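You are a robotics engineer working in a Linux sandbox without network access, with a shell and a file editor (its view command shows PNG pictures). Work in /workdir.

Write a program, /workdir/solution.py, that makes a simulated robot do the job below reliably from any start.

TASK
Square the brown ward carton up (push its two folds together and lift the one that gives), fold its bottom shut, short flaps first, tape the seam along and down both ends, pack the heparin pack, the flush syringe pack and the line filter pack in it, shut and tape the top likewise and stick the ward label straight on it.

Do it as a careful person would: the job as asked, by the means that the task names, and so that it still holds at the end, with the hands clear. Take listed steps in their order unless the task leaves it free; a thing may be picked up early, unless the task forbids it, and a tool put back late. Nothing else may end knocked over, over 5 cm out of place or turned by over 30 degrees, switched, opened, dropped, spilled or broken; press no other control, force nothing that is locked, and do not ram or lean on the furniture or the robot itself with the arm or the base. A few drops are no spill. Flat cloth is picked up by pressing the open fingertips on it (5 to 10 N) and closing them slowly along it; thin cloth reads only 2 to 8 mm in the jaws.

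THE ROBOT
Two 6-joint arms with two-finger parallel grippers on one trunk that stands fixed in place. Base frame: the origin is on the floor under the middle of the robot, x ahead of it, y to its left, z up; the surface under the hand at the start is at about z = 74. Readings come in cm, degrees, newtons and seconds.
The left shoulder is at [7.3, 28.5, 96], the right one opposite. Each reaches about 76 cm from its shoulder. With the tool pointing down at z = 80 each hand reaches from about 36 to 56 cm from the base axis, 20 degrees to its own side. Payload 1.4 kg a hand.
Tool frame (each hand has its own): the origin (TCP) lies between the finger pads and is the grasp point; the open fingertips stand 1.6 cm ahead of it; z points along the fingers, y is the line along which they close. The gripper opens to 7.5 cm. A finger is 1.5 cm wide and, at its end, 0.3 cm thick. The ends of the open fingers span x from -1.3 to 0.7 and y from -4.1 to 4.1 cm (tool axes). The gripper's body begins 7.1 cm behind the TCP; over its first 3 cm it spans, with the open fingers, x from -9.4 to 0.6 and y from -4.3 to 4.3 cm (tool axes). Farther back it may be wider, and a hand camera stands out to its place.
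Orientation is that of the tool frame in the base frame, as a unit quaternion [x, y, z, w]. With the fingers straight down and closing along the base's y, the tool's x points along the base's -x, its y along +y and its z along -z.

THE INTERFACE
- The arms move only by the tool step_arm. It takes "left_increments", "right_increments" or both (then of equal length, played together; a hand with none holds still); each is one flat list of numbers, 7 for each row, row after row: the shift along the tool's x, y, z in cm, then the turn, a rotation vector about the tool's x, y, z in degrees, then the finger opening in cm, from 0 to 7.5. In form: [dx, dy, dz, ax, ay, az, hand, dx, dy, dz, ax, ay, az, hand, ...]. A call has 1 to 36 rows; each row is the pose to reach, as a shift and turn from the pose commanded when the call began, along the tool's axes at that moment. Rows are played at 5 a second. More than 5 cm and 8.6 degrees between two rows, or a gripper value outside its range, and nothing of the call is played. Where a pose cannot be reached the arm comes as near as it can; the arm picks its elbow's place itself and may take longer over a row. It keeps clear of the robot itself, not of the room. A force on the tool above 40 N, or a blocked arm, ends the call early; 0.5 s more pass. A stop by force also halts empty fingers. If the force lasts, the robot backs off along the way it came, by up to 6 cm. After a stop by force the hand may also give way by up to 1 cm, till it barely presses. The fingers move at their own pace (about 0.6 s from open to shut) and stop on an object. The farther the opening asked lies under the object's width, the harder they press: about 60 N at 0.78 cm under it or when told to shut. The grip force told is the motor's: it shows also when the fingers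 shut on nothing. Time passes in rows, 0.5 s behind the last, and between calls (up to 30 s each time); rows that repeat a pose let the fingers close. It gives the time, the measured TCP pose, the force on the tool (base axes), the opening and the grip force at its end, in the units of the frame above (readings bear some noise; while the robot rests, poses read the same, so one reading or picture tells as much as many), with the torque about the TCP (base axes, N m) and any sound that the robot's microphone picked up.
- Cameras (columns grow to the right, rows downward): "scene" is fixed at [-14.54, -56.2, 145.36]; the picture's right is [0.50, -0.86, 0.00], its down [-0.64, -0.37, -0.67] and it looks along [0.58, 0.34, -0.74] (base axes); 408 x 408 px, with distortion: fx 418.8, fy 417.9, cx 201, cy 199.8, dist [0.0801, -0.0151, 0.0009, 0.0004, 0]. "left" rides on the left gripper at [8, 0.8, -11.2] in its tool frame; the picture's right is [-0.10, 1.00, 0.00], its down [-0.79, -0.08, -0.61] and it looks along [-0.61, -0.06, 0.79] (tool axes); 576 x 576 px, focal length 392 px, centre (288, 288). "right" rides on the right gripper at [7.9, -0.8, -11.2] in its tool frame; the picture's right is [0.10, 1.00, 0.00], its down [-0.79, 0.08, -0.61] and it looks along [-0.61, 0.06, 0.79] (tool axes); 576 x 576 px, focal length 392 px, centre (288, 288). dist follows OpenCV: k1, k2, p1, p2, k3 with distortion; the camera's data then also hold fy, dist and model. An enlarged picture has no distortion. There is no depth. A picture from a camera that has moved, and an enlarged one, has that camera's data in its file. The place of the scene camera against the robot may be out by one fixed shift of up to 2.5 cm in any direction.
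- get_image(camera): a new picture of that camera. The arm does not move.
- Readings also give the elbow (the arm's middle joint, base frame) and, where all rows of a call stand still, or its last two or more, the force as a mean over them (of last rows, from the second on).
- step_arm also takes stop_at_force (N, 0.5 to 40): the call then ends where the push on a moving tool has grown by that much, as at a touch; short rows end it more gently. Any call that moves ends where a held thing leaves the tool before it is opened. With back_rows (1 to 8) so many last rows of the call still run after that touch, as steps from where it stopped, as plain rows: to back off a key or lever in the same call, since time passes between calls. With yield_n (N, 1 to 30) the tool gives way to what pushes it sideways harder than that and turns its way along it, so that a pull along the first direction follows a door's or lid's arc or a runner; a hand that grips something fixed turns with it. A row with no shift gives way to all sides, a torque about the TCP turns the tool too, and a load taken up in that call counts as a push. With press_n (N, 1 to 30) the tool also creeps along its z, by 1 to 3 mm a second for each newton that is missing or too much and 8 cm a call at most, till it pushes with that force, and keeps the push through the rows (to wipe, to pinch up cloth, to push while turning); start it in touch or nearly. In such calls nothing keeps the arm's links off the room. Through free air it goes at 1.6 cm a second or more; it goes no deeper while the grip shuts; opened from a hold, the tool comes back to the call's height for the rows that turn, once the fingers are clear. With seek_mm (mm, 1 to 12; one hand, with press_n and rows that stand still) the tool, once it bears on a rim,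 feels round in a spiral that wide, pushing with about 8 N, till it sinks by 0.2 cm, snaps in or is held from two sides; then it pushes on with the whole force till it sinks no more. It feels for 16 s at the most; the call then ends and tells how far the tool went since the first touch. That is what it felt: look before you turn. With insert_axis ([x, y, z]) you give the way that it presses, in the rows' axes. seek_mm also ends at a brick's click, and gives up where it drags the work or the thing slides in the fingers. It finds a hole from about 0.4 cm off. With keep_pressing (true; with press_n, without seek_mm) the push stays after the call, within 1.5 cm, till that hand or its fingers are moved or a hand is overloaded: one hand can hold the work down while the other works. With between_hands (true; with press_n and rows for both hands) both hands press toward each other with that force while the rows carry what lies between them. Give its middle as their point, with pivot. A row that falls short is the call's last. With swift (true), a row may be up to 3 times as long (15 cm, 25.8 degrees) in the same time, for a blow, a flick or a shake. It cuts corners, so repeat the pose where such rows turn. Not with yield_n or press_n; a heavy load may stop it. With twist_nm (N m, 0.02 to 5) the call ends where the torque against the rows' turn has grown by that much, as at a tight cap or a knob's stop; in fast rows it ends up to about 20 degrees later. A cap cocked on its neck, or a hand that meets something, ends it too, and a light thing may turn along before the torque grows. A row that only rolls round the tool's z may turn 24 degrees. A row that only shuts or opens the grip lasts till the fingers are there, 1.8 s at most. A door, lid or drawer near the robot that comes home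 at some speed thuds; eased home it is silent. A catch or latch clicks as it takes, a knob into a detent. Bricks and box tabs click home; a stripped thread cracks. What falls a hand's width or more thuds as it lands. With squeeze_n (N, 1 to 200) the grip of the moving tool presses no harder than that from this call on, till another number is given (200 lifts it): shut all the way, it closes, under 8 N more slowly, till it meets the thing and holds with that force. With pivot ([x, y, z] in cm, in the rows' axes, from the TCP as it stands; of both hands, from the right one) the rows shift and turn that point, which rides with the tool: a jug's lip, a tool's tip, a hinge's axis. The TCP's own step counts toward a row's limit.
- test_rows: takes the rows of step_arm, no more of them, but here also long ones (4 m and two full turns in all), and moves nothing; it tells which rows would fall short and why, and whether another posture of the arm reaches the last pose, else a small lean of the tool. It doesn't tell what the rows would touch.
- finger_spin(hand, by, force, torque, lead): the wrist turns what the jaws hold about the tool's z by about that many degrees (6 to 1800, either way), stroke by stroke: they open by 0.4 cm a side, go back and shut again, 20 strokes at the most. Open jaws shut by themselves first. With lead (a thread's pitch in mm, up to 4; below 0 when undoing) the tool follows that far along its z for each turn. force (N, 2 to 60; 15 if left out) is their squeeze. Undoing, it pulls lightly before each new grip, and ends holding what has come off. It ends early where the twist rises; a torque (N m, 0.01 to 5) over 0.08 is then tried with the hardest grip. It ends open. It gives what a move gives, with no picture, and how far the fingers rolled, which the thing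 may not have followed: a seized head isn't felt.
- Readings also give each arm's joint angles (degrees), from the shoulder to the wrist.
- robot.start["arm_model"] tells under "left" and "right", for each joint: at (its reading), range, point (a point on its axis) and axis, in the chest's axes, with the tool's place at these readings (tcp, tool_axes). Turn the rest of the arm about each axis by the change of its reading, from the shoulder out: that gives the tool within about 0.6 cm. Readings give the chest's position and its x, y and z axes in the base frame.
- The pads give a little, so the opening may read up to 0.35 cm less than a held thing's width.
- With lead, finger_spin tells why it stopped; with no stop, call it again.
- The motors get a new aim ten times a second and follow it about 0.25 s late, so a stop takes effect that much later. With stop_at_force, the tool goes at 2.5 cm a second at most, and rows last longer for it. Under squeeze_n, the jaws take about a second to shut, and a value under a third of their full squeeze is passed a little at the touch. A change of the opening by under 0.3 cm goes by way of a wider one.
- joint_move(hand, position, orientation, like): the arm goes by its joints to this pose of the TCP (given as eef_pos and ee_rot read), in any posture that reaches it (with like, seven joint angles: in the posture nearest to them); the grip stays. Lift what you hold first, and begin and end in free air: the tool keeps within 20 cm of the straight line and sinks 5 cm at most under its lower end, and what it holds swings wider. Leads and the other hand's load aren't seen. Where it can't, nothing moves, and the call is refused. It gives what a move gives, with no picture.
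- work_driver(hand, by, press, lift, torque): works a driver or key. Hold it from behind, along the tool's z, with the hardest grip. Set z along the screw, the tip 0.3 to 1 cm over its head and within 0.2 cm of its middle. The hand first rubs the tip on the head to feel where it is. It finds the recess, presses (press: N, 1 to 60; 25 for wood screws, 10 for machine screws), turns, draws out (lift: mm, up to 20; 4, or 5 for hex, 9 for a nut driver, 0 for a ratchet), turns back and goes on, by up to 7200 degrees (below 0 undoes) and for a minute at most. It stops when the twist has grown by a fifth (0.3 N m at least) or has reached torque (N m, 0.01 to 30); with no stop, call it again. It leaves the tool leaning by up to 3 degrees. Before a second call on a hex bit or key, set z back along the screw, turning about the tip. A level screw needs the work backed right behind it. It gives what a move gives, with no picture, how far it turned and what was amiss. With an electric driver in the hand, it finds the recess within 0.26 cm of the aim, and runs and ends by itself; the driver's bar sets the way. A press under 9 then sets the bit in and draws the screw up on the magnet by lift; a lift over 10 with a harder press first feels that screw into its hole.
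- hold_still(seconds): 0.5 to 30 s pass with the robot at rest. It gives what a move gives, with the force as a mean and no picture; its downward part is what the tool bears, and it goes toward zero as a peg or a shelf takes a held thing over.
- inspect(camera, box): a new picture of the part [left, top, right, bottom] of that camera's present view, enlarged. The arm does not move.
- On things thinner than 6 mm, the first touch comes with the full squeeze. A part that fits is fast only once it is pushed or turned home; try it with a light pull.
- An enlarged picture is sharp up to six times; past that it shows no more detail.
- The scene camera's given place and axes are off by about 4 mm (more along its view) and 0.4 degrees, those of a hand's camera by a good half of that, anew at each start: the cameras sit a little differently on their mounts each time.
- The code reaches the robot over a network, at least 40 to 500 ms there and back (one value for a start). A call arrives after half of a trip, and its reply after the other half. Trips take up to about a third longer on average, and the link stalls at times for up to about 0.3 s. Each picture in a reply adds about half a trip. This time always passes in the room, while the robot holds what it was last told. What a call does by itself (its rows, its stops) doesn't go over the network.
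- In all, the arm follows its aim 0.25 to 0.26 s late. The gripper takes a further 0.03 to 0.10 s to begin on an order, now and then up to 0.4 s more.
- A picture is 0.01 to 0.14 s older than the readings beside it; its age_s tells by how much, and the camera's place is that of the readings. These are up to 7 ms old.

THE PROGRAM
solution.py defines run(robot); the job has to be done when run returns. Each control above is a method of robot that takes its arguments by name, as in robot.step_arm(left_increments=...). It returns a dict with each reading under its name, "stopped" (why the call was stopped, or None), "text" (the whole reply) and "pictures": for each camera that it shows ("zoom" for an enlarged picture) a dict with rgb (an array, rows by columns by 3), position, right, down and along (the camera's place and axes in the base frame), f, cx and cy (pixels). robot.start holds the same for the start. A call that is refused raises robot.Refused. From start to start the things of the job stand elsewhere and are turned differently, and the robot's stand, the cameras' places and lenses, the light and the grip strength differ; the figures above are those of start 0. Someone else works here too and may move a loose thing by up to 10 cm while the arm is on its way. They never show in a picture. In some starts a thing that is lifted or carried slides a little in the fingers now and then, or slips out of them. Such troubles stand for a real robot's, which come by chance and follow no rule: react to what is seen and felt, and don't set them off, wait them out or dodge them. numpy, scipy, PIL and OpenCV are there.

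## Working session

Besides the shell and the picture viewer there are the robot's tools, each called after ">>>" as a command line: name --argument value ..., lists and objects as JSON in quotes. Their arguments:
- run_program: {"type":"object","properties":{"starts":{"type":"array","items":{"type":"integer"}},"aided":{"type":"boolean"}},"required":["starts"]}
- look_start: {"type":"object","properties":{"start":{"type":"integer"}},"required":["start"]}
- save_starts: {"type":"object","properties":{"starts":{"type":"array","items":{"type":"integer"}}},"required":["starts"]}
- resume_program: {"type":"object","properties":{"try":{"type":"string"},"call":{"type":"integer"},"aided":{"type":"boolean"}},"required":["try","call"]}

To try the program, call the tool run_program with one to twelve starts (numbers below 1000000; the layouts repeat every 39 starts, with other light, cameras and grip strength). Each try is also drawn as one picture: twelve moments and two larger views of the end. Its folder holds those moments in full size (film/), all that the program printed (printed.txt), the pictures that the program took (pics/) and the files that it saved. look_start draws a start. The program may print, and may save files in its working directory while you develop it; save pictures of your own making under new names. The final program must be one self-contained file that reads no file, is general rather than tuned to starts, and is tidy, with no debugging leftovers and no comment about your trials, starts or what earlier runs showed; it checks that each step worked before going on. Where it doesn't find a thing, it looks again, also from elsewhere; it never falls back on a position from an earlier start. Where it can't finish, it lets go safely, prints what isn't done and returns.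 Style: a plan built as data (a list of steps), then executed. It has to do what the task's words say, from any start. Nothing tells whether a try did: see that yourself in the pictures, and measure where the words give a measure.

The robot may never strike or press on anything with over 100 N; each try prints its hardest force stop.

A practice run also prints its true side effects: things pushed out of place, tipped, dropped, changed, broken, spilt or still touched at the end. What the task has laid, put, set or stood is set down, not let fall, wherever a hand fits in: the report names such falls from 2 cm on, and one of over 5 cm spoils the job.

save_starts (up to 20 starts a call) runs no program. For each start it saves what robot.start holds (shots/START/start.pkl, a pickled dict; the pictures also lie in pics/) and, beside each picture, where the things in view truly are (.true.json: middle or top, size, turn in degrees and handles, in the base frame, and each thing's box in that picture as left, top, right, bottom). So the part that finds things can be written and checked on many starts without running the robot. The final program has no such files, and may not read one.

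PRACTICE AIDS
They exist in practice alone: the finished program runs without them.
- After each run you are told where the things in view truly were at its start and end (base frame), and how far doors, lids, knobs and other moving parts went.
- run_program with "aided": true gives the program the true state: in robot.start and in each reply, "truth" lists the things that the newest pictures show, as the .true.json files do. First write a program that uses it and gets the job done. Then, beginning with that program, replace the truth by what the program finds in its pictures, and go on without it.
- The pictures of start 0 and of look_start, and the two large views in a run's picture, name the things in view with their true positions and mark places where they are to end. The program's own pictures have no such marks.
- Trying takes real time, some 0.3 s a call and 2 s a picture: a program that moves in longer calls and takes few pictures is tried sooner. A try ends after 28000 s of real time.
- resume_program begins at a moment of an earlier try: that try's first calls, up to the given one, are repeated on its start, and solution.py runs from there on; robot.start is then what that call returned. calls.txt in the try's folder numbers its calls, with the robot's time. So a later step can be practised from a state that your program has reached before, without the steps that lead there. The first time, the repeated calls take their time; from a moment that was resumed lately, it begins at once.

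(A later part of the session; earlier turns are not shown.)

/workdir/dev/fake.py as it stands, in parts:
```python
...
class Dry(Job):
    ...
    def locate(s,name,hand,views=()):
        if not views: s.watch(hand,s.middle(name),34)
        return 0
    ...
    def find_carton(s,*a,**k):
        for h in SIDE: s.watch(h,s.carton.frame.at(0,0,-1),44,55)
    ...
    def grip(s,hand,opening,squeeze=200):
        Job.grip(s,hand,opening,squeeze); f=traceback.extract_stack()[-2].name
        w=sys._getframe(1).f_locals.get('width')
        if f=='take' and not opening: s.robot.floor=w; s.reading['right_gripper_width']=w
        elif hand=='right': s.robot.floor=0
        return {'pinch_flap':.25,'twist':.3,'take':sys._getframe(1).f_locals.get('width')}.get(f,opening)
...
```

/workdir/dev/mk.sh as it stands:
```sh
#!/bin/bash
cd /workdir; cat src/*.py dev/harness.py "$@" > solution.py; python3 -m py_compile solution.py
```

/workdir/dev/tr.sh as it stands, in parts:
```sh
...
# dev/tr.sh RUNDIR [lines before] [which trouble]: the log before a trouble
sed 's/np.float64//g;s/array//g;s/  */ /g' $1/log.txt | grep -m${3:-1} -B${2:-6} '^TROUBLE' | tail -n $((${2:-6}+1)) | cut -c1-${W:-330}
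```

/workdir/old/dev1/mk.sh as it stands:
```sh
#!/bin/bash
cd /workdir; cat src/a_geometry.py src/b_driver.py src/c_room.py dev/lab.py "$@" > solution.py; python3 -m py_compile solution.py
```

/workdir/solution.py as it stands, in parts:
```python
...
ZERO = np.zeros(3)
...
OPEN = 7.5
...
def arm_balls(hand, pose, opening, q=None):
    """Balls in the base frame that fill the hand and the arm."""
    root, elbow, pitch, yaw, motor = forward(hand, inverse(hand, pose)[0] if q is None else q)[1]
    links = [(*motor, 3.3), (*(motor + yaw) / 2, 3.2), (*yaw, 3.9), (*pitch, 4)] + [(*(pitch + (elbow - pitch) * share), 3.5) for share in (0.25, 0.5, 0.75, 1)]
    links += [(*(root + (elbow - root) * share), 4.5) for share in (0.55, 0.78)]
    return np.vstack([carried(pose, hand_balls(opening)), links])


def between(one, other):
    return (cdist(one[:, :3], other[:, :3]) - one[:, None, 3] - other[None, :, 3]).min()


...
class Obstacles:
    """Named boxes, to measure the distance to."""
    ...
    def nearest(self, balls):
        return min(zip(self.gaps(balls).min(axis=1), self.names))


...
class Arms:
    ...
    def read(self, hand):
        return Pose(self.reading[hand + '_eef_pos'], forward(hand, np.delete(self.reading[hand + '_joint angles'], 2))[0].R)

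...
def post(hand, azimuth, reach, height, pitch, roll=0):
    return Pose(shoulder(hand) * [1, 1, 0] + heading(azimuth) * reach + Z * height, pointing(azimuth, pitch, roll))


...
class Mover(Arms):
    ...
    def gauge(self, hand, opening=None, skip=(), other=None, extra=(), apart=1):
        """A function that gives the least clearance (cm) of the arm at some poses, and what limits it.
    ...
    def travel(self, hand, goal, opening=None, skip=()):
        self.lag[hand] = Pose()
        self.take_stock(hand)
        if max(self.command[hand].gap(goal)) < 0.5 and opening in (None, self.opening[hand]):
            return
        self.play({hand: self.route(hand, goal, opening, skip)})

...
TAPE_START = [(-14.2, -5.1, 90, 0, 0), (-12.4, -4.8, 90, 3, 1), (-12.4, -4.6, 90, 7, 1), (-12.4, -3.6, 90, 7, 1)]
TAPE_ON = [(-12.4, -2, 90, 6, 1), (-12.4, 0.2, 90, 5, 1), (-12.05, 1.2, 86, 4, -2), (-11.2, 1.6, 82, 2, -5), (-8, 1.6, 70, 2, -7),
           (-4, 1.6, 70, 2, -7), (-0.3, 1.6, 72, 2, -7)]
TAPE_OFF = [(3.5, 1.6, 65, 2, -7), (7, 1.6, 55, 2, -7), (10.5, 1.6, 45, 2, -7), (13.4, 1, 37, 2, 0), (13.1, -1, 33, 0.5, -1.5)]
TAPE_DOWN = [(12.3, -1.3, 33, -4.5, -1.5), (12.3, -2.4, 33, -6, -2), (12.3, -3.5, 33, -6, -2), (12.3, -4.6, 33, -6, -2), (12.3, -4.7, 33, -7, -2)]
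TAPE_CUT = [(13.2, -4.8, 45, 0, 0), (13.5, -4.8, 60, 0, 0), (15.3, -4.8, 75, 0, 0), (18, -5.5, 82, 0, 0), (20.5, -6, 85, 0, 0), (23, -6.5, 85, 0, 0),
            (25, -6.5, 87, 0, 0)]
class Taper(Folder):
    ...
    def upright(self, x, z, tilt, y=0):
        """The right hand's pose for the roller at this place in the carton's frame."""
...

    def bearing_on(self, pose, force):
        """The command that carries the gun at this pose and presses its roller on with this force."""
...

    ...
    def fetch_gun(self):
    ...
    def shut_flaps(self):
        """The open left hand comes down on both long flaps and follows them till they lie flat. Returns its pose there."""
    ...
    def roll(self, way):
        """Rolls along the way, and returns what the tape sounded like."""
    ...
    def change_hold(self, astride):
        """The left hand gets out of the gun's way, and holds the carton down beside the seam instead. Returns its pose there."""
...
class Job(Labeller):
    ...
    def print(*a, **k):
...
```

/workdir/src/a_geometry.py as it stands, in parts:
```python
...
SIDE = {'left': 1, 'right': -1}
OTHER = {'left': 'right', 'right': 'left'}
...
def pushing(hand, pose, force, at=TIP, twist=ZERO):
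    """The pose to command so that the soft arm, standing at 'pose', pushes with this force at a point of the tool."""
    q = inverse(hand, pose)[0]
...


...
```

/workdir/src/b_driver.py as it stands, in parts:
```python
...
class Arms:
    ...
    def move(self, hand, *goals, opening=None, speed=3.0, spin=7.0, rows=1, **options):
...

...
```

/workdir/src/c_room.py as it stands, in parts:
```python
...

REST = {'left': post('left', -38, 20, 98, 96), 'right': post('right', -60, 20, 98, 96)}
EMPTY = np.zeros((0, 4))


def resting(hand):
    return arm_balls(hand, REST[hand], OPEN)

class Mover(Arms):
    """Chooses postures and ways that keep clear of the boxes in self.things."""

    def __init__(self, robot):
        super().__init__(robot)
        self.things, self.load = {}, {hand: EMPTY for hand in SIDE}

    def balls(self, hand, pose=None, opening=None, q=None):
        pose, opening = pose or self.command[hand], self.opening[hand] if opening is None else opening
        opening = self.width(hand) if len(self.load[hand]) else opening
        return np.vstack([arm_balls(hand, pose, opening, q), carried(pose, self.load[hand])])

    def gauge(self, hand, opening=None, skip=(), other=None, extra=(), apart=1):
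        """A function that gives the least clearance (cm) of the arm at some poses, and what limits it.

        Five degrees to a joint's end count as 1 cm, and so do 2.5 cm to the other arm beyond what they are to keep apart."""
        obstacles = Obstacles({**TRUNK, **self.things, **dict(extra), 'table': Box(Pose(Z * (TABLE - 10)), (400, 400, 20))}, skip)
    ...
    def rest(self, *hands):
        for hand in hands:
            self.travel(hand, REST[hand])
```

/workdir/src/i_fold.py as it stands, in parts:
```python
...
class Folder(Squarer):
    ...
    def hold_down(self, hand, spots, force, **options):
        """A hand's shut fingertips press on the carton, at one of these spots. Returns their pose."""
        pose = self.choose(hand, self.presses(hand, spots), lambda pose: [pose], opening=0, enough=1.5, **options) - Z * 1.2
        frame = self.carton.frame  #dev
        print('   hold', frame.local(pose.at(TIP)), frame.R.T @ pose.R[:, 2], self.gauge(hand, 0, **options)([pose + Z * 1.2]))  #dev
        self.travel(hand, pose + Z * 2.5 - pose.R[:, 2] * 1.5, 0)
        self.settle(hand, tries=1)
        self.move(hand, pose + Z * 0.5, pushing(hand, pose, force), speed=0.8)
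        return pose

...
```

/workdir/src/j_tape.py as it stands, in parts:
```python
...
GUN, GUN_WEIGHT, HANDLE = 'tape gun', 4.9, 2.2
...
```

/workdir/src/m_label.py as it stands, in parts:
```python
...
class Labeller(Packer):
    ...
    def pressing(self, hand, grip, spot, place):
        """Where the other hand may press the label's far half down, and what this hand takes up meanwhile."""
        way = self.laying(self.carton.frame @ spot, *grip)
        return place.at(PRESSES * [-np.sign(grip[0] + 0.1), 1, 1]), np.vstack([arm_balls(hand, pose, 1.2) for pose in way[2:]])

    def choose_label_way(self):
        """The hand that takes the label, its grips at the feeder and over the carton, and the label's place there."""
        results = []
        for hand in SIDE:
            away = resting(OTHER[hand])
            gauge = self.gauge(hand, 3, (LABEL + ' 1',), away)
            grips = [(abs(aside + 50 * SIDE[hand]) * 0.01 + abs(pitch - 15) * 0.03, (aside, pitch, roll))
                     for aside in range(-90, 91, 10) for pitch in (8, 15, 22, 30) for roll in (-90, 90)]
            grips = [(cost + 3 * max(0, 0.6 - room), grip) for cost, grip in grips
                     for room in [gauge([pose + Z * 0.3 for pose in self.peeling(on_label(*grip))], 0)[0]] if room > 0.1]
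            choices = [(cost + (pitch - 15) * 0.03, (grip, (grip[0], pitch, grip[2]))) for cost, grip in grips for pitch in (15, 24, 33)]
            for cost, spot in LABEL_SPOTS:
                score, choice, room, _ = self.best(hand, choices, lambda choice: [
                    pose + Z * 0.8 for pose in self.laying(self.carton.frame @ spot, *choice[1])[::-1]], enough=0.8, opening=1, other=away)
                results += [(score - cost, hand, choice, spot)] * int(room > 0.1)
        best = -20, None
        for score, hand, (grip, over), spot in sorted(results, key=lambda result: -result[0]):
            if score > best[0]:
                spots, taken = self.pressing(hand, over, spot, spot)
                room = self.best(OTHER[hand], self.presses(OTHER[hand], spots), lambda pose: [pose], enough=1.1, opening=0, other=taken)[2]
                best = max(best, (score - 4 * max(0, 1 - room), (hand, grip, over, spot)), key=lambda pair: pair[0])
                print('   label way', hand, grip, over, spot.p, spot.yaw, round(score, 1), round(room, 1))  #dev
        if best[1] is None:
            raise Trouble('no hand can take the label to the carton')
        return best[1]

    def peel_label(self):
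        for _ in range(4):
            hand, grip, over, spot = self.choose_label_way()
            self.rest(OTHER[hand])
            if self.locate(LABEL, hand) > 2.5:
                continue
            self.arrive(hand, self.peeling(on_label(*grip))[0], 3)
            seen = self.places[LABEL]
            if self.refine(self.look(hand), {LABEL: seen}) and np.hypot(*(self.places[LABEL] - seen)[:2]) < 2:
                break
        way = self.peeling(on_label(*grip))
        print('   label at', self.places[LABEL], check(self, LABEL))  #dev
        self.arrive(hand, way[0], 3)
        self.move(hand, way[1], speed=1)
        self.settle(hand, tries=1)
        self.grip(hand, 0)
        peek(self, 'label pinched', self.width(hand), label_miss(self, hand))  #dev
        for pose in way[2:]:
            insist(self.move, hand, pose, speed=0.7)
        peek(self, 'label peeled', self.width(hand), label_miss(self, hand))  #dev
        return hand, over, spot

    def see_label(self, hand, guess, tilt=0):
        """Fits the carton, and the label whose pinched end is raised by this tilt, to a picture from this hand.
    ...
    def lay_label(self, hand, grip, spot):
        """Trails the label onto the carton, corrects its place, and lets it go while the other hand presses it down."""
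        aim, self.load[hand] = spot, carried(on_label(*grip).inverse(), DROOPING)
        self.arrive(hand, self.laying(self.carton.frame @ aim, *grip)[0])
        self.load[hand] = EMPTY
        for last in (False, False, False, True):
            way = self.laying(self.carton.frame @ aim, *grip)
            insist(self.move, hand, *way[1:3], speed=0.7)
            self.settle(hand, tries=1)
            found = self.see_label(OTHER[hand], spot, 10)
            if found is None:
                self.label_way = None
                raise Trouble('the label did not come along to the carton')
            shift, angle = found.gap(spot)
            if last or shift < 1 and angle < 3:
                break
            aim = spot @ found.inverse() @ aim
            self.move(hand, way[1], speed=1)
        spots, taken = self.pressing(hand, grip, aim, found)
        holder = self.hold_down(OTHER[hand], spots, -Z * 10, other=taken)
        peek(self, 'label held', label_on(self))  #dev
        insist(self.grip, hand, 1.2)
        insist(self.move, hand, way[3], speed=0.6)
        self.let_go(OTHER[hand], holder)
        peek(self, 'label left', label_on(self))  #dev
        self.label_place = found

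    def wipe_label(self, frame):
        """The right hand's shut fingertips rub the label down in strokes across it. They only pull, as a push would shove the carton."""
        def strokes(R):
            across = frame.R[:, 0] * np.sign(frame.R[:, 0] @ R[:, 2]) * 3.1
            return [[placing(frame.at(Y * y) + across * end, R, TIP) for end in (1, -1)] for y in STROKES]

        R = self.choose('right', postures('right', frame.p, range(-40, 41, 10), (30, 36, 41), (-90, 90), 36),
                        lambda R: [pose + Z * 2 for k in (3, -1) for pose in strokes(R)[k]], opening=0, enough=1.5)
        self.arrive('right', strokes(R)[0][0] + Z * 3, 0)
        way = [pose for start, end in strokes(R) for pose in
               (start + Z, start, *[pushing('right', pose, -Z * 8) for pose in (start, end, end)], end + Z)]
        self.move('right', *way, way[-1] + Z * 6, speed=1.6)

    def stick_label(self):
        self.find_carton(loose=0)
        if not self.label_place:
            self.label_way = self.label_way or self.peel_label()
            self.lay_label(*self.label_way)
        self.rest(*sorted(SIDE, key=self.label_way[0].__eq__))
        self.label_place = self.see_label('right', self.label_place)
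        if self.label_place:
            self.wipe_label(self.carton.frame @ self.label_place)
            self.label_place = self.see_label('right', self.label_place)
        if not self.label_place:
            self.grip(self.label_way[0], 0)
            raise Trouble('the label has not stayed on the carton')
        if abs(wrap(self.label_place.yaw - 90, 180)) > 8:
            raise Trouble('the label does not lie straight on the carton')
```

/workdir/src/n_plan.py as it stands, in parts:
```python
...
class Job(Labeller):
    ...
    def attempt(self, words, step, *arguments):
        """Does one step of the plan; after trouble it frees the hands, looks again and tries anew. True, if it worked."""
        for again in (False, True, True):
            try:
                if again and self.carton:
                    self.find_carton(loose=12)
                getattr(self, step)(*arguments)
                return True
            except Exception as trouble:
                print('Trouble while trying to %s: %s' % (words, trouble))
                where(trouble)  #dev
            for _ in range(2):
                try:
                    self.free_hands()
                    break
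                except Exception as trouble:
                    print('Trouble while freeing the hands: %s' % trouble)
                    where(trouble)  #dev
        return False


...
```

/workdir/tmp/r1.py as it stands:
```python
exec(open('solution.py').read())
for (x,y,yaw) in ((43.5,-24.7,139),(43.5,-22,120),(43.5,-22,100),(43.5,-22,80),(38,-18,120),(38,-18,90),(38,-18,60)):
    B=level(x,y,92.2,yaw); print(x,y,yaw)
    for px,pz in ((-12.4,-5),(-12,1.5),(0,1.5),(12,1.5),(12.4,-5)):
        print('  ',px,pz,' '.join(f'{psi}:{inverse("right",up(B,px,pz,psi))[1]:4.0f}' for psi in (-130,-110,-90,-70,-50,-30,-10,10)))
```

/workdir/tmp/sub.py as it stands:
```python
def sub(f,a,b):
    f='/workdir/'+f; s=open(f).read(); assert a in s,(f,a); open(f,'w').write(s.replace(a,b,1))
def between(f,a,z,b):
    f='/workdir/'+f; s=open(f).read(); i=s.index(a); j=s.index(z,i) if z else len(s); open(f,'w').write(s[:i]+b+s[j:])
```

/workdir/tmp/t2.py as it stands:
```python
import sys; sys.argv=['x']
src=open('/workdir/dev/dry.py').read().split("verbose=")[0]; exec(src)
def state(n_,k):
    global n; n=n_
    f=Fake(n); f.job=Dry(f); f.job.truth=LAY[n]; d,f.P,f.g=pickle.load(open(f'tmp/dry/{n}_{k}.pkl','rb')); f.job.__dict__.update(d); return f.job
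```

```bash
cd /workdir; cat > tmp/e1.py <<'E'
from sub import *
f='src/m_label.py'
sub(f,"self.see_label(OTHER[hand], spot, 10)","self.see_label(OTHER[hand], spot, 5)")
sub(f,"shift < 1 and angle < 3:","shift < 1.3 and angle < 4.5:")
sub(f,"        self.rest(*sorted(SIDE, key=self.label_way[0].__eq__))\n","        hand = self.label_way[0]\n        self.rest(OTHER[hand], hand)\n")
sub(f,"self.grip(self.label_way[0], 0)","self.grip(hand, 0)")
sub('src/n_plan.py', '''                if again and self.carton:
                    self.find_carton(loose=12)
''', '''                if again and self.carton:
                    self.find_carton(loose=12)
                if self.dropped == GUN:
                    self.locate(GUN, 'right')
                    self.dropped = None
''')
E
PYTHONPATH=tmp python3 tmp/e1.py; dev/mk.sh dev/r1.py; export OMP_NUM_THREADS=1; (SHOW="label way" timeout 560 python3 dev/dry.py 2 4 7 8 11 13 18 23 24 > tmp/d1.txt 2>&1 &  SHOW="label way" timeout 560 python3 dev/dry.py 26 27 28 29 30 33 34 35 36 > tmp/d2.txt 2>&1; wait); cat tmp/d1.txt tmp/d2.txt | sed 's/np.float64//g;s/  */ /g;s/label way//g' | cut -c1-520
```

```text
2 [ 41. -24. 124.] 472 24 72s 3  right (30, 15, -90) (30, 15, -90) [0. 2.8 0.6] 90.0 0.5 1.2 run_gun:1972 r arm -1.1|roll:32 r arm -0.0|roll:32 r arm -0.1|run_gun:1972 r arm -1.3|hold_down:1713 l arm -0.0|grip:414 r arm -0.5|insist:275 r arm -0.1
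4 [ 38. -18. 124.] 485 39 74s 5  right (40, 15, -90) (40, 15, -90) [ 0. -2.8 0.6] 90.0 0.6 1.2 take:1767 r crossbar -1.7|turn_gun:1817 r crossbar -1.7|run_gun:1972 r arm -0.0|roll:32 r arm -0.3|roll:32 r arm -0.2|roll:32 r arm -0.1|roll:32 r arm -0.0|run_gun:1972 r arm -1.5|lay:1785 r crossbar -2.0|grip:414 r crossbar -1.0
7 [ 41. -24. 124.] 465 25 61s 5  right (40, 30, -90) (40, 15, -90) [0. 2.8 0.6] 90.0 0.2 1.2 run_gun:1972 r arm -1.1|roll:32 r arm -0.0|run_gun:1972 r arm -1.3|hold_down:1713 l arm -0.0|grip:414 r arm -0.4|insist:275 r arm -0.1
8 [ 39.5 -22.5 124. ] 483 33 101s 5  right (20, 15, -90) (20, 15, -90) [0. 2.8 0.6] 90.0 0.4 1.2 swing_flap:20 l reach -0.1|take:1767 r crossbar -1.7|turn_gun:1817 r crossbar -1.2|run_gun:1972 r arm -1.1|roll:32 r arm -0.0|run_gun:1972 r arm -1.3|grip:414 r arm -0.3|wipe_label:2353 r right base -0.2|wipe_label:2353 r right base -0.3|turn_gun:1817 r crossbar -1.7|lay:1785 r crossbar -1.7|grip:414 r crossbar -1.0
11 [ 41. -24. 124.] 478 25 105s 4  right (30, 15, -90) (30, 15, -90) [0. 2.8 0.6] 90.0 0.5 1.2 take:1767 r crossbar -1.7|turn_gun:1817 r crossbar -1.7|run_gun:1972 r arm -1.0|roll:32 r arm -0.0|run_gun:1972 r arm -1.2|hold_down:1713 l arm -0.0|grip:414 r arm -0.4|insist:275 r arm -0.0|lay:1785 r crossbar -2.0|grip:414 r crossbar -1.0
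13 [ 38. -16.5 124. ] 72 0 71s 3 TROUBLE 3 fold_short_flaps no room for the right hand (arm) ['work_flap:1679', 'start_flap:1685', 'twist:1582', 'choose:536'] take:1767 r crossbar -1.6|turn_gun:1817 r crossbar -1.6
18 [ 41. -24. 124.] 448 19 51s 2  left (-10, 15, 90) (-10, 15, 90) [0. 2.8 0.6] 90.0 0.3 1.2 run_gun:1972 r arm -1.1|roll:32 r arm -0.0|roll:32 r arm -0.1|run_gun:1972 r arm -1.3
26 [ 41. -24. 124.] 467 29 71s 2  right (50, 15, -90) (50, 24, -90) [ 0. -2.8 0.6] 90.0 0.5 1.2 run_gun:1972 r arm -1.1|roll:32 r arm -0.0|roll:32 r arm -0.1|run_gun:1972 r arm -1.3|grip:414 r arm -0.2
27 [ 41. -24. 124.] 455 22 62s 0  right (40, 22, -90) (40, 15, -90) [0. 2.8 0.6] 90.0 0.4 1.2 run_gun:1972 r arm -1.1|roll:32 r arm -0.0|roll:32 r arm -0.1|run_gun:1972 r arm -1.3|hold_down:1713 l arm -0.0|grip:414 r arm -0.5|insist:275 r arm -0.1
28 [ 39.5 -24. 124. ] 478 28 73s 4  right (40, 15, -90) (40, 15, -90) [ 0. -2.8 0.6] 90.0 0.6 1.2 run_gun:1972 r arm -0.9|run_gun:1972 r arm -1.0|grip:414 r arm -0.3
29 [ 41. -24. 124.] 460 20 68s 4  right (10, 15, -90) (10, 15, -90) [ 0. -2.8 0.6] 90.0 0.3 0.3| right (10, 15, -90) (10, 15, -90) [0. 2.8 0.6] 90.0 0.3 0.8| left (0, 15, 90) (0, 15, 90) [0. 2.8 0.6] 90.0 0.2 1.1 run_gun:1972 r arm -1.1|roll:32 r arm -0.0|roll:32 r arm -0.1|run_gun:1972 r arm -1.3
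30 [ 39.5 -18. 124. ] 479 34 109s 4  left (-40, 15, -90) (-40, 15, -90) [ 0. -2.8 0.6] 90.0 0.7 1.2 take:1767 r crossbar -1.7|turn_gun:1817 r crossbar -0.9|twist:1584 r arm -0.0|grip:414 r arm -0.0|twist:1591 r arm -0.1|roll:32 r arm -0.5|roll:32 r arm -0.4|roll:32 r arm -0.3|roll:32 r arm -0.1|roll:32 r arm -0.2|run_gun:1972 r arm -1.7|turn_gun:1817 r crossbar -1.7|lay:1785 r crossbar -2.0|grip:414 r crossbar -1.0
33 [ 39.5 -21. 124. ] 481 31 74s 4  right (40, 15, -90) (40, 15, -90) [0. 2.8 0.6] 90.0 0.6 1.2 roll:32 r arm -0.3|roll:32 r arm -0.1|roll:32 r arm -0.4|roll:32 r arm -0.0|run_gun:1972 r arm -1.4|wipe_label:2353 r right base -0.2|wipe_label:2353 r right base -0.1
34 [ 41. -24. 124.] 467 27 59s 2  left (-30, 15, 90) (-30, 15, 90) [ 0. -2.8 0.6] 90.0 0.5 1.2 run_gun:1972 r arm -1.1|roll:32 r arm -0.0|run_gun:1972 r arm -1.3
```

```bash
cd /workdir; sed -n '1972p;1584p;1591p;2353p' solution.py; cat > tmp/a.py <<'E'
exec(open('/workdir/tmp/t2.py').read())
for n_ in (2,4,13,30):
    j=state(n_,3); out=[]
    for az in (-38,-25,-10,5,20):
        P=post('left',az,20,98,96); out.append(j.gauge('left',OPEN,('arm',))([P]))
    print(n_,[(round(a,1),b) for a,b in out])
j=state(2,5); j.fetch_gun(); F=j.carton.frame
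j.travel('right', j.bearing_on(j.upright(-16, -3, 90), ZERO)); A=j.shut_flaps(); j.roll(TAPE_START); j.roll(TAPE_ON); H=j.change_hold(A)
L=arm_balls('left',j.command['left'],0); L2=arm_balls('left',H,0)
for s in TAPE_OFF+TAPE_DOWN+TAPE_CUT+[(21,-4,85,0,0)]:
    print(s,[round(between(arm_balls('right',P,o),l),1) for l in (L,L2) for P,o in [(j.upright(*s[:3]),2),(j.bearing_on(j.upright(*s[:3]),F.R@[s[3],0,s[4]]),0)]])
E
OMP_NUM_THREADS=1 python3 tmp/a.py | sed 's/np.float64//g;s/[()]//g;s/  */ /g'
```

```text
        self.move(hand, keys(grip)[1], speed=1.5)
            self.move(hand, *path, *path[-1:] * DWELL)
        self.move('right', self.bearing_on(self.upright(21, -4, 85), ZERO), speed=1)
        self.move('right', *way, way[-1] + Z * 6, speed=1.6)
2 [1.6, 'reach', 1.6, 'reach', 1.6, 'reach', 1.2, 'left wall', -3.4, 'left wall']
4 [1.6, 'reach', 1.6, 'reach', 1.6, 'reach', 1.6, 'reach', 1.2, 'left wall']
13 [1.6, 'reach', 1.6, 'reach', 1.6, 'reach', 1.6, 'reach', 1.6, 'reach']
30 [1.6, 'reach', 1.6, 'reach', 1.6, 'reach', 1.6, 'reach', 1.6, 'reach']
 take tape gun 0.0
 hold [ 3. -5.7 0.6] [-0.71 0.28 -0.64] 1.4660465522719903, 'arm'
3.5, 1.6, 65, 2, -7 [8.5, 8.6, 7.8, 7.8]
7, 1.6, 55, 2, -7 [5.4, 5.2, 5.6, 5.4]
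10.5, 1.6, 45, 2, -7 [5.0, 4.3, 5.6, 4.9]
13.4, 1, 37, 2, 0 [4.6, 4.5, 4.6, 4.5]
13.1, -1, 33, 0.5, -1.5 [4.7, 4.7, 4.9, 4.9]
12.3, -1.3, 33, -4.5, -1.5 [4.9, 5.3, 5.1, 5.7]
12.3, -2.4, 33, -6, -2 [5.1, 5.9, 5.5, 6.3]
12.3, -3.5, 33, -6, -2 [5.5, 6.3, 5.9, 6.9]
12.3, -4.6, 33, -6, -2 [5.9, 6.9, 6.5, 7.6]
12.3, -4.7, 33, -7, -2 [6.0, 7.1, 6.5, 7.8]
13.2, -4.8, 45, 0, 0 [5.7, 5.6, 5.9, 5.9]
13.5, -4.8, 60, 0, 0 [6.3, 5.6, 6.5, 6.0]
15.3, -4.8, 75, 0, 0 [6.1, 4.7, 6.7, 5.4]
18, -5.5, 82, 0, 0 [6.3, 4.7, 6.8, 5.6]
20.5, -6, 85, 0, 0 [6.4, 4.9, 6.8, 5.8]
23, -6.5, 85, 0, 0 [6.2, 5.2, 6.4, 5.7]
25, -6.5, 87, 0, 0 [6.2, 5.0, 6.3, 5.5]
21, -4, 85, 0, 0 [5.7, 4.6, 6.4, 5.0]
```

```bash
cd /workdir; grep -n "resting(\|REST" src/*.py dev/*.py | cut -c1-150; cat > tmp/e1.py <<'E'
from sub import *
import glob,re
f='src/c_room.py'
between(f,"REST = {","class Mover","EMPTY = np.zeros((0, 4))\n\n\n")
sub(f,"        self.things, self.load = {}, {hand: EMPTY for hand in SIDE}\n",'''        self.things, self.load = {}, {hand: EMPTY for hand in SIDE}

    def home(self, hand):
        """Where a hand rests: drawn in, and turned as far to its own side as the room allows."""
        poses = [post(hand, azimuth, 20, 98, 96) for azimuth in ((-10, -24, -38) if hand == 'left' else (-60,))]
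        wall = self.things.get('left wall')
        return next((pose for pose in poses if wall and Obstacles({'wall': wall}).nearest(arm_balls(hand, pose, OPEN))[0] > 6), poses[-1])

    def resting(self, hand):
        return arm_balls(hand, self.home(hand), OPEN)
''')
sub(f,"self.travel(hand, REST[hand])","self.travel(hand, self.home(hand))")
for g in glob.glob('/workdir/src/*.py'):
    s=open(g).read(); open(g,'w').write(re.sub(r'(?<!def )(?<!\.)\bresting\(','self.resting(',s))
E
PYTHONPATH=tmp python3 tmp/e1.py; dev/mk.sh dev/r1.py; grep -c "self.resting" solution.py; export OMP_NUM_THREADS=1; (timeout 560 python3 dev/dry.py 13 23 24 > tmp/d1.txt 2>&1 &  timeout 560 python3 dev/dry.py 35 36 30 > tmp/d2.txt 2>&1; wait); cat tmp/d1.txt tmp/d2.txt | sed 's/np.float64//g;s/  */ /g;s/label way//g' | sed -E 's/(roll|run_gun):[0-9]+ r arm -[01]\.[0-9]\|?//g; s/[a-z_]+:[0-9]+ r crossbar -[0-9.]+\|?//g'| cut -c1-420
```

```text
src/c_room.py:25:REST = {'left': post('left', -38, 20, 98, 96), 'right': post('right', -60, 20, 98, 96)}
src/c_room.py:29:def resting(hand):
src/c_room.py:30:    return arm_balls(hand, REST[hand], OPEN)
src/c_room.py:160:            self.travel(hand, REST[hand])
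src/g_slide.py:55:                                       opening=OPEN * flat, skip=(name, 'table')[:1 + flat], other=resting(OTHER[hand]), **options),
src/i_fold.py:43:        pose = self.choose(hand, choices, lambda pose: [pose + out * 0.4, pose + out], opening=0, enough=1, other=resting(OTHER[hand]
src/l_pack.py:38:                         opening=OPEN, skip=(name, 'table'), other=resting('left'), apart=3, enough=1.5)[1:3]
src/m_label.py:44:            away = resting(OTHER[hand])
dev/p1.py:5:    for k,L in enumerate([REST['left'],post('left',-55,45,97,45),post('left',-50,48,99,30,60),post('left',-60,42,100,65,-60),post('left',-
4
13 [ 38. -16.5 124. ] 496 16 123s 7 carry:2063 r tape gun 3 -0.0|wipe_label:2357 r right base -0.2|wipe_label:2357 r right base -0.4|turn_gun:1821 r leaflet -0.2, r crossbar -1.6|
23 [ 41. -24. 124.] 471 25 63s 3 grip:414 r arm -0.4|insist:275 r arm -0.0
24 [ 41. -24. 124.] 467 18 59s 2 hold_down:1717 l arm -0.9|grip:414 r arm -1.4|insist:275 r arm -1.2
35 [ 39.5 -22.5 124. ] 481 26 64s 4 
36 [ 41. -24. 124.] 454 21 57s 3 
30 [ 39.5 -18. 124. ] 479 15 83s 4 
```

```bash
cd /workdir; export OMP_NUM_THREADS=1; cat > tmp/a.py <<'E'
exec(open('/workdir/tmp/t2.py').read())
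j=state(24,15); old=j.hold_down
def hd(hand,spots,force,**o):
    P=old(hand,spots,force,**o); B=arm_balls(OTHER[hand],j.command[OTHER[hand]],0)
    for Q in (P+Z*1.2,P,j.command[hand]):
        A=arm_balls(hand,Q,0); G=cdist(A[:,:3],B[:,:3])-A[:,None,3]-B[None,:,3]; print(G.min().round(1),np.unravel_index(G.argmin(),G.shape))
    return P
j.hold_down=hd; j.stick_label()
E
python3 tmp/a.py | sed 's/np.float64//g;s/np.int64//g;s/[()]//g;s/  */ /g'
```

```text
 label way right 20, 30, -90 20, 15, -90 [0. 2.8 0.6] 90.0 -0.0 1.0
 label at [ 72.1 -22.7 -109. ] 
 hold [-0.3 0.5 0.6] [-0.66 0.4 -0.64] 1.0218115483034653, 'arm'
3.5 32, 17
3.3 26, 11
1.1 26, 11
```

```bash
cd /workdir; cat > tmp/e1.py <<'E'
from sub import *
sub('src/m_label.py',"np.vstack([arm_balls(hand, pose, 1.2) for pose in way[2:]])","np.vstack([arm_balls(hand, pose, 1.2) for pose in (way[2] + Z * 1.2, *way[2:])])")
sub('src/i_fold.py',"""        self.move(hand, pose + Z * 0.5, pushing(hand, pose, force), speed=0.8)
""","""        self.move(hand, pose + Z * 0.5, speed=0.8)
        with suppress(Trouble):
            self.move(hand, pushing(hand, pose, force), speed=0.8)
""")
E
PYTHONPATH=tmp python3 tmp/e1.py; dev/mk.sh dev/r1.py; export OMP_NUM_THREADS=1; (SHOW="label way" FROM=15 TO=16 timeout 560 python3 dev/dry.py 24 2 7 8 11 > tmp/d1.txt 2>&1 &  SHOW="label way" FROM=15 TO=16 timeout 560 python3 dev/dry.py 29 27 23 18 > tmp/d2.txt 2>&1; wait); cat tmp/d1.txt tmp/d2.txt | sed 's/np.float64//g;s/  */ /g;s/label way//g' | cut -c1-420
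```

```text
24 [ 41. -24. 124.] 27 1 6s 0  right (20, 30, -90) (20, 15, -90) [0. 2.8 0.6] 90.0 -0.0 1.0| right (20, 30, -90) (20, 15, -90) [ 0. -2.8 0.6] 90.0 -0.0 0.7 grip:414 r arm -0.1
2 [ 41. -24. 124.] 27 3 11s 0  right (30, 15, -90) (30, 15, -90) [0. 2.8 0.6] 90.0 0.5 1.0| right (30, 15, -90) (30, 15, -90) [ 0. -2.8 0.6] 90.0 0.5 1.0 grip:414 r arm -0.4|insist:275 r arm -0.0
7 [ 41. -24. 124.] 27 3 5s 0  right (40, 30, -90) (40, 15, -90) [0. 2.8 0.6] 90.0 0.2 1.2 
8 [ 39.5 -22.5 124. ] 27 4 10s 0  right (20, 15, -90) (20, 15, -90) [0. 2.8 0.6] 90.0 0.4 1.0 grip:414 r arm -0.3|wipe_label:2359 r right base -0.2|wipe_label:2359 r right base -0.3
11 [ 41. -24. 124.] 27 3 10s 0  right (30, 15, -90) (30, 15, -90) [0. 2.8 0.6] 90.0 0.5 1.0| right (30, 15, -90) (30, 15, -90) [ 0. -2.8 0.6] 90.0 0.5 1.0 grip:414 r arm -0.4|insist:275 r arm -0.0
29 [ 41. -24. 124.] 27 1 10s 0  right (10, 15, -90) (10, 15, -90) [ 0. -2.8 0.6] 90.0 0.3 0.2| right (10, 15, -90) (10, 15, -90) [0. 2.8 0.6] 90.0 0.3 0.6| left (0, 15, 90) (0, 15, 90) [0. 2.8 0.6] 90.0 0.2 1.1 
27 [ 41. -24. 124.] 27 3 7s 0  right (40, 22, -90) (40, 15, -90) [0. 2.8 0.6] 90.0 0.4 1.2 
23 [ 41. -24. 124.] 27 4 9s 0  right (30, 15, -90) (30, 15, -90) [0. 2.8 0.6] 90.0 0.5 1.0| right (30, 15, -90) (30, 15, -90) [ 0. -2.8 0.6] 90.0 0.5 1.0 grip:414 r arm -0.4
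18 [ 41. -24. 124.] 27 1 7s 0  left (-10, 15, 90) (-10, 15, 90) [0. 2.8 0.6] 90.0 0.3 1.2 
```

```bash
cd /workdir; cat > tmp/e1.py <<'E'
from sub import *
sub('src/m_label.py',"lambda R: [pose + Z * 2 for k in (3, -1) for pose in strokes(R)[k]], opening=0, enough=1.5)","lambda R: [pose + Z * 0.5 for k in (3, -1) for pose in strokes(R)[k]], opening=0, skip=('carton',), enough=2)")
E
PYTHONPATH=tmp python3 tmp/e1.py; dev/mk.sh dev/r1.py; export OMP_NUM_THREADS=1; FROM=15 TO=16 timeout 560 python3 dev/dry.py 8 13 2| cut -c1-300; cat dev/r1.py; cp solution.py old/sol_093.py
```

```text
8 [ 39.5 -22.5 124. ] 27 4 11s 0  grip:414 r arm -0.3
13 [ 38.  -16.5 124. ] 27 2 11s 0  
2 [ 41. -24. 124.] 27 3 9s 0  grip:414 r arm -0.4|insist:275 r arm -0.0
```

>>> run_program --starts '[11,12,13,14,15,16,17,18,19,20,21,23]' --aided true

```text
start 11: the program ran to its end; ended at 1403 s after 732 calls; force stops 0; side effects: none; picture: runs/093_start11/film.png
truly, at the start (base frame, cm): brown ward carton middle [38.7, -19.7, 74.2], turned -132.0 degrees; heparin pack middle [54.4, 8.2, 76.1], turned -111.0 degrees; brown ward carton inside top [35.2, -16.6, 81.8], turned -132.0 degrees; flush syringe pack middle [56.8, -5.3, 75.8], turned 44.0 degrees; line filter pack middle [63.5, -13.2, 76.0], turned -103.0 degrees; ward label middle [77.2, -9.1, 81.5], turned -123.0 degrees; brown ward carton back top flap middle [35.4, -37.0, 75.1], turned to 0.0 degrees (shut 90.0, open 0.0); brown ward carton back wall middle [28.7, -30.8, 75.1], turned to 178.0 degrees (shut 90.0, open 0.0); brown ward carton front top flap middle [45.5, -25.9, 74.2], turned to 0.0 degrees (shut 90.0, open 0.0); brown ward carton left top flap middle [47.5, -23.0, 74.8], turned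 to 0.0 degrees (shut 90.0, open 0.0); brown ward carton left wall middle [41.1, -17.1, 74.8], turned to 2.0 degrees (shut 90.0, open 0.0); brown ward carton back bottom flap middle [21.9, -24.7, 75.1], turned to 0.0 degrees (shut 90.0, open 0.0); brown ward carton front bottom flap middle [31.9, -13.6, 74.2], turned to 0.0 degrees (shut 90.0, open 0.0); brown ward carton left bottom flap middle [34.6, -11.3, 74.8], turned to 0.0 degrees (shut 90.0, open 0.0); carton leaflet middle [69.5, -44.5, 87.3], turned -138.0 degrees; red tape gun middle [12.4, -49.8, 76.9], turned -50.0 degrees
truly, at the end (base frame, cm): brown ward carton middle [46.8, -18.4, 79.5], turned -56.0 degrees; ward label middle [77.2, -9.1, 81.5], turned -123.0 degrees; red tape gun middle [20.1, -51.2, 76.9], turned -9.0 degrees; blue band vial middle [3.7, -64.6, 77.5], turned -165.0 degrees; yellow band vial middle [-1.8, -59.0, 77.5], turned -105.0 degrees; brown ward carton back wall middle [34.0, -27.1, 79.5], turned to 90.3 degrees (shut 90.0, open 0.0); green band vial middle [9.2, -70.1, 77.5], turned -125.0 degrees; brown ward carton back top flap middle [37.2, -24.9, 84.8], turned to 90.1 degrees (shut 90.0, open 0.0); brown ward carton right top flap middle [44.5, -28.9, 84.4], turned to 90.0 degrees (shut 90.0, open 0.0); brown ward carton right wall middle [46.6, -32.0, 79.5], turned to 89.7 degrees (shut 90.0, open 0.0); brown ward carton left top flap middle [36.3, -16.6, 84.4], turned to 90.0 degrees (shut 90.0, open 0.0); brown ward carton front top flap middle [43.6, -20.6, 84.8], turned to 90.3 degrees (shut 90.0, open 0.0); brown ward carton left wall middle [34.2, -13.5, 79.5], turned to 89.7 degrees (shut 90.0, open 0.0)
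truly, parts that move: brown ward carton back top flap turns from 90 (shut) to 0 (open) degrees: 0 at the start, -1.4 to 90.4 on the way, 90.1 at the end; brown ward carton back wall turns from 90 (shut) to 0 (open) degrees: 178 at the start, 45 to 178 on the way, 90.3 at the end; brown ward carton front top flap turns from 90 (shut) to 0 (open) degrees: 0 at the start, -5.3 to 90.3 on the way, 90.3 at the end; brown ward carton left top flap turns from 90 (shut) to 0 (open) degrees: 0 at the start, -0.7 to 135.5 on the way, 90 at the end; brown ward carton left wall turns from 90 (shut) to 0 (open) degrees: 2 at the start, 2 to 135 on the way, 89.7 at the end; brown ward carton back bottom flap turns from 90 (shut) to 0 (open) degrees: 0 at the start, -1.5 to 90.4 on the way, 90 at the end; brown ward carton front bottom flap turns from 90 (shut) to 0 (open) degrees: 0 at the start, 0 to 90.4 on the way, 89.9 at the end; brown ward carton left bottom flap turns from 90 (shut) to 0 (open) degrees: 0 at the start, -45.5 to 148.5 on the way, 89.7 at the end
341 Trouble while trying to pack the heparin pack: the left hand felt nothing where it should have touched
714 Trouble while trying to stick the label on: no hand can take the label to the carton
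722 Trouble while trying to stick the label on: no hand can take the label to the carton
730 Trouble while trying to stick the label on: no hand can take the label to the carton
732 Not done: stick the label on; put the tape gun back; clear the hands

start 12: the program crashed; ended at 1782 s after 873 calls; force stops 1, the hardest at 40 N; side effects: none; picture: runs/093_start12/film.png
truly, at the start (base frame, cm): brown ward carton middle [32.7, -17.1, 74.2], turned -135.0 degrees; heparin pack middle [35.9, 3.2, 76.1], turned 53.0 degrees; brown ward carton inside top [29.3, -13.8, 81.8], turned -135.0 degrees; flush syringe pack middle [57.4, 1.0, 75.8], turned 38.0 degrees; line filter pack middle [45.1, -5.7, 76.0], turned 177.0 degrees; ward label middle [66.6, -7.2, 81.5], turned -135.0 degrees; brown ward carton left wall middle [35.1, -14.6, 74.8], turned to 2.0 degrees (shut 90.0, open 0.0); brown ward carton left top flap middle [41.3, -20.8, 74.8], turned to 0.0 degrees (shut 90.0, open 0.0); brown ward carton front top flap middle [39.1, -23.6, 74.2], turned to 0.0 degrees (shut 90.0, open 0.0); brown ward carton back wall middle [22.1, -27.7, 75.1], turned to 178.0 degrees (shut 90.0, open 0.0); brown ward carton left bottom flap middle [29.0, -8.5, 74.8], turned to 0.0 degrees (shut 90.0, open 0.0); brown ward carton back top flap middle [28.5, -34.2, 75.1], turned to 0.0 degrees (shut 90.0, open 0.0); brown ward carton front bottom flap middle [26.2, -10.7, 74.2], turned to 0.0 degrees (shut 90.0, open 0.0); brown ward carton back bottom flap middle [15.6, -21.3, 75.1], turned to 0.0 degrees (shut 90.0, open 0.0); carton leaflet middle [55.5, -50.6, 87.3], turned -135.0 degrees; label feeder middle [68.4, -9.1, 77.7], turned -135.0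 degrees
truly, at the end (base frame, cm): brown ward carton middle [40.8, -21.3, 79.5], turned -63.0 degrees; ward label middle [31.2, -25.6, 85.0], turned -154.0 degrees; brown ward carton back top flap middle [30.5, -26.5, 84.8], turned to 90.1 degrees (shut 90.0, open 0.0); brown ward carton left top flap middle [30.6, -18.3, 84.4], turned to 89.9 degrees (shut 90.0, open 0.0); brown ward carton front top flap middle [37.5, -23.1, 84.8], turned to 90.2 degrees (shut 90.0, open 0.0); brown ward carton right top flap middle [37.4, -31.3, 84.4], turned to 89.9 degrees (shut 90.0, open 0.0); brown ward carton back wall middle [27.2, -28.3, 79.5], turned to 89.8 degrees (shut 90.0, open 0.0); brown ward carton left wall middle [28.9, -14.9, 79.5], turned to 90.2 degrees (shut 90.0, open 0.0); brown ward carton right wall middle [39.1, -34.7, 79.5], turned to 90.2 degrees (shut 90.0, open 0.0); carton leaflet middle [55.5, -50.6, 87.3], turned -135.0 degrees; red tape gun middle [17.9, -55.8, 76.9], turned -25.0 degrees
truly, parts that move: brown ward carton left wall turns from 90 (shut) to 0 (open) degrees: 2 at the start, 2 to 135 on the way, 90.2 at the end; brown ward carton left top flap turns from 90 (shut) to 0 (open) degrees: 0 at the start, -1.3 to 135.6 on the way, 89.9 at the end; brown ward carton front top flap turns from 90 (shut) to 0 (open) degrees: 0 at the start, -7.1 to 90.4 on the way, 90.2 at the end; brown ward carton back wall turns from 90 (shut) to 0 (open) degrees: 178 at the start, 45 to 178 on the way, 89.8 at the end; brown ward carton left bottom flap turns from 90 (shut) to 0 (open) degrees: 0 at the start, -45.8 to 148.5 on the way, 89.7 at the end; brown ward carton back top flap turns from 90 (shut) to 0 (open) degrees: 0 at the start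, -79.3 to 90.4 on the way, 90.1 at the end; brown ward carton front bottom flap turns from 90 (shut) to 0 (open) degrees: 0 at the start, 0 to 90.4 on the way, 89.9 at the end; brown ward carton back bottom flap turns from 90 (shut) to 0 (open) degrees: 0 at the start, -1.5 to 90.4 on the way, 90 at the end
125 Trouble while trying to lay the tape gun ready: stopped in row 3 (right hand): the force on the tool passed its limit at 40 N (the readings are from a
717 Trouble while trying to fold the top's long flaps: the carton is not standing where it was
Traceback (most recent call last):
  File "solution.py", line 2465, in run
    ended(job, k, t)  #dev
    ~~~~~^^^^^^^^^^^
  File "solution.py", line 2556, in ended
    def ended(job, k, t): print(f"== {k} {PLAN[k][1]} #{LOG['n']} {time.time() - t:.0f}s cpu {time.process_time():.0f}", check(job) if k == 0 else ''); snapshot(job, k + 1)
                                                                                                                                                        ~~~~~~~~^^^^^^^^^^^^
  File "solution.py", line 2535, in snapshot
    pickle.dump((plain(state), LOG['T']), open(f"state_{LOG['n']:03d}_{name}.pkl", 'wb'))
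    ~~~~~~~~~~~^^^^^^^^^^^^^^^^^^^^^^^^^^^^^^^^^^^^^^^^^^^^^^^^^^^^^^^^^^^^^^^^^^^^^^^^^^
_pickle.PicklingError: Can't pickle <class '<run_path>.Pose'>: import of module '<run_path>' failed

start 13: the program ran to its end; ended at 851 s after 408 calls; force stops 0; side effects: none; picture: runs/093_start13/film.png
truly, at the start (base frame, cm): brown ward carton middle [32.4, -4.9, 74.2], turned -125.0 degrees; heparin pack middle [49.1, 13.8, 76.1], turned -67.0 degrees; brown ward carton inside top [28.5, -2.3, 81.8], turned -125.0 degrees; flush syringe pack middle [58.2, 2.9, 75.8], turned 62.0 degrees; line filter pack middle [53.8, -12.9, 76.0], turned 91.0 degrees; ward label middle [72.4, -0.4, 81.5], turned -145.0 degrees; brown ward carton left bottom flap middle [27.1, 2.9, 74.8], turned to 0.0 degrees (shut 90.0, open 0.0); brown ward carton back top flap middle [31.4, -22.4, 75.1], turned to 0.0 degrees (shut 90.0, open 0.0); brown ward carton left wall middle [34.3, -2.0, 74.8], turned to 2.0 degrees (shut 90.0, open 0.0); carton leaflet middle [55.1, -43.4, 87.3], turned -134.0 degrees; brown ward carton front bottom flap middle [24.8, 0.3, 74.2], turned to 0.0 degrees (shut 90.0, open 0.0); brown ward carton left top flap middle [41.6, -7.0, 74.8], turned to 0.0 degrees (shut 90.0, open 0.0); brown ward carton back wall middle [23.9, -17.3, 75.1], turned to 178.0 degrees (shut 90.0, open 0.0); brown ward carton front top flap middle [39.9, -10.1, 74.2], turned to 0.0 degrees (shut 90.0, open 0.0); red tape gun middle [18.3, -40.9, 76.9], turned -43.0 degrees; brown ward carton back bottom flap middle [16.3, -12.1, 75.1], turned to 0.0 degrees (shut 90.0, open 0.0)
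truly, at the end (base frame, cm): brown ward carton middle [32.7, -19.8, 89.5], turned -89.0 degrees; heparin pack middle [49.1, 13.8, 76.1], turned -67.0 degrees; flush syringe pack middle [58.2, 2.9, 75.8], turned 62.0 degrees; line filter pack middle [61.1, -15.3, 76.0], turned 91.0 degrees; ward label middle [72.4, -0.4, 81.5], turned -145.0 degrees; brown ward carton right top flap middle [24.3, -31.4, 81.9], turned to 1.3 degrees (shut 90.0, open 0.0); blue band vial middle [3.7, -57.5, 77.5], turned -165.0 degrees; green band vial middle [9.3, -63.0, 77.5], turned -125.0 degrees; yellow band vial middle [-1.8, -52.0, 77.5], turned -105.0 degrees; brown ward carton right wall middle [33.0, -31.2, 81.9], turned to 87.9 degrees (shut 90.0, open 0.0); red tape gun middle [33.1, -43.8, 76.9], turned 47.0 degrees; brown ward carton front top flap middle [23.6, -20.0, 89.5], turned to 0.2 degrees (shut 90.0, open 0.0); brown ward carton back top flap middle [23.6, -20.5, 74.2], turned to 1.0 degrees (shut 90.0, open 0.0); brown ward carton front bottom flap middle [38.0, -19.7, 85.7], turned to 90.2 degrees (shut 90.0, open 0.0); brown ward carton left top flap middle [23.7, -9.1, 81.8], turned to 0.2 degrees (shut 90.0, open 0.0); brown ward carton left wall middle [32.5, -8.9, 81.8], turned to 87.9 degrees (shut 90.0, open 0.0)
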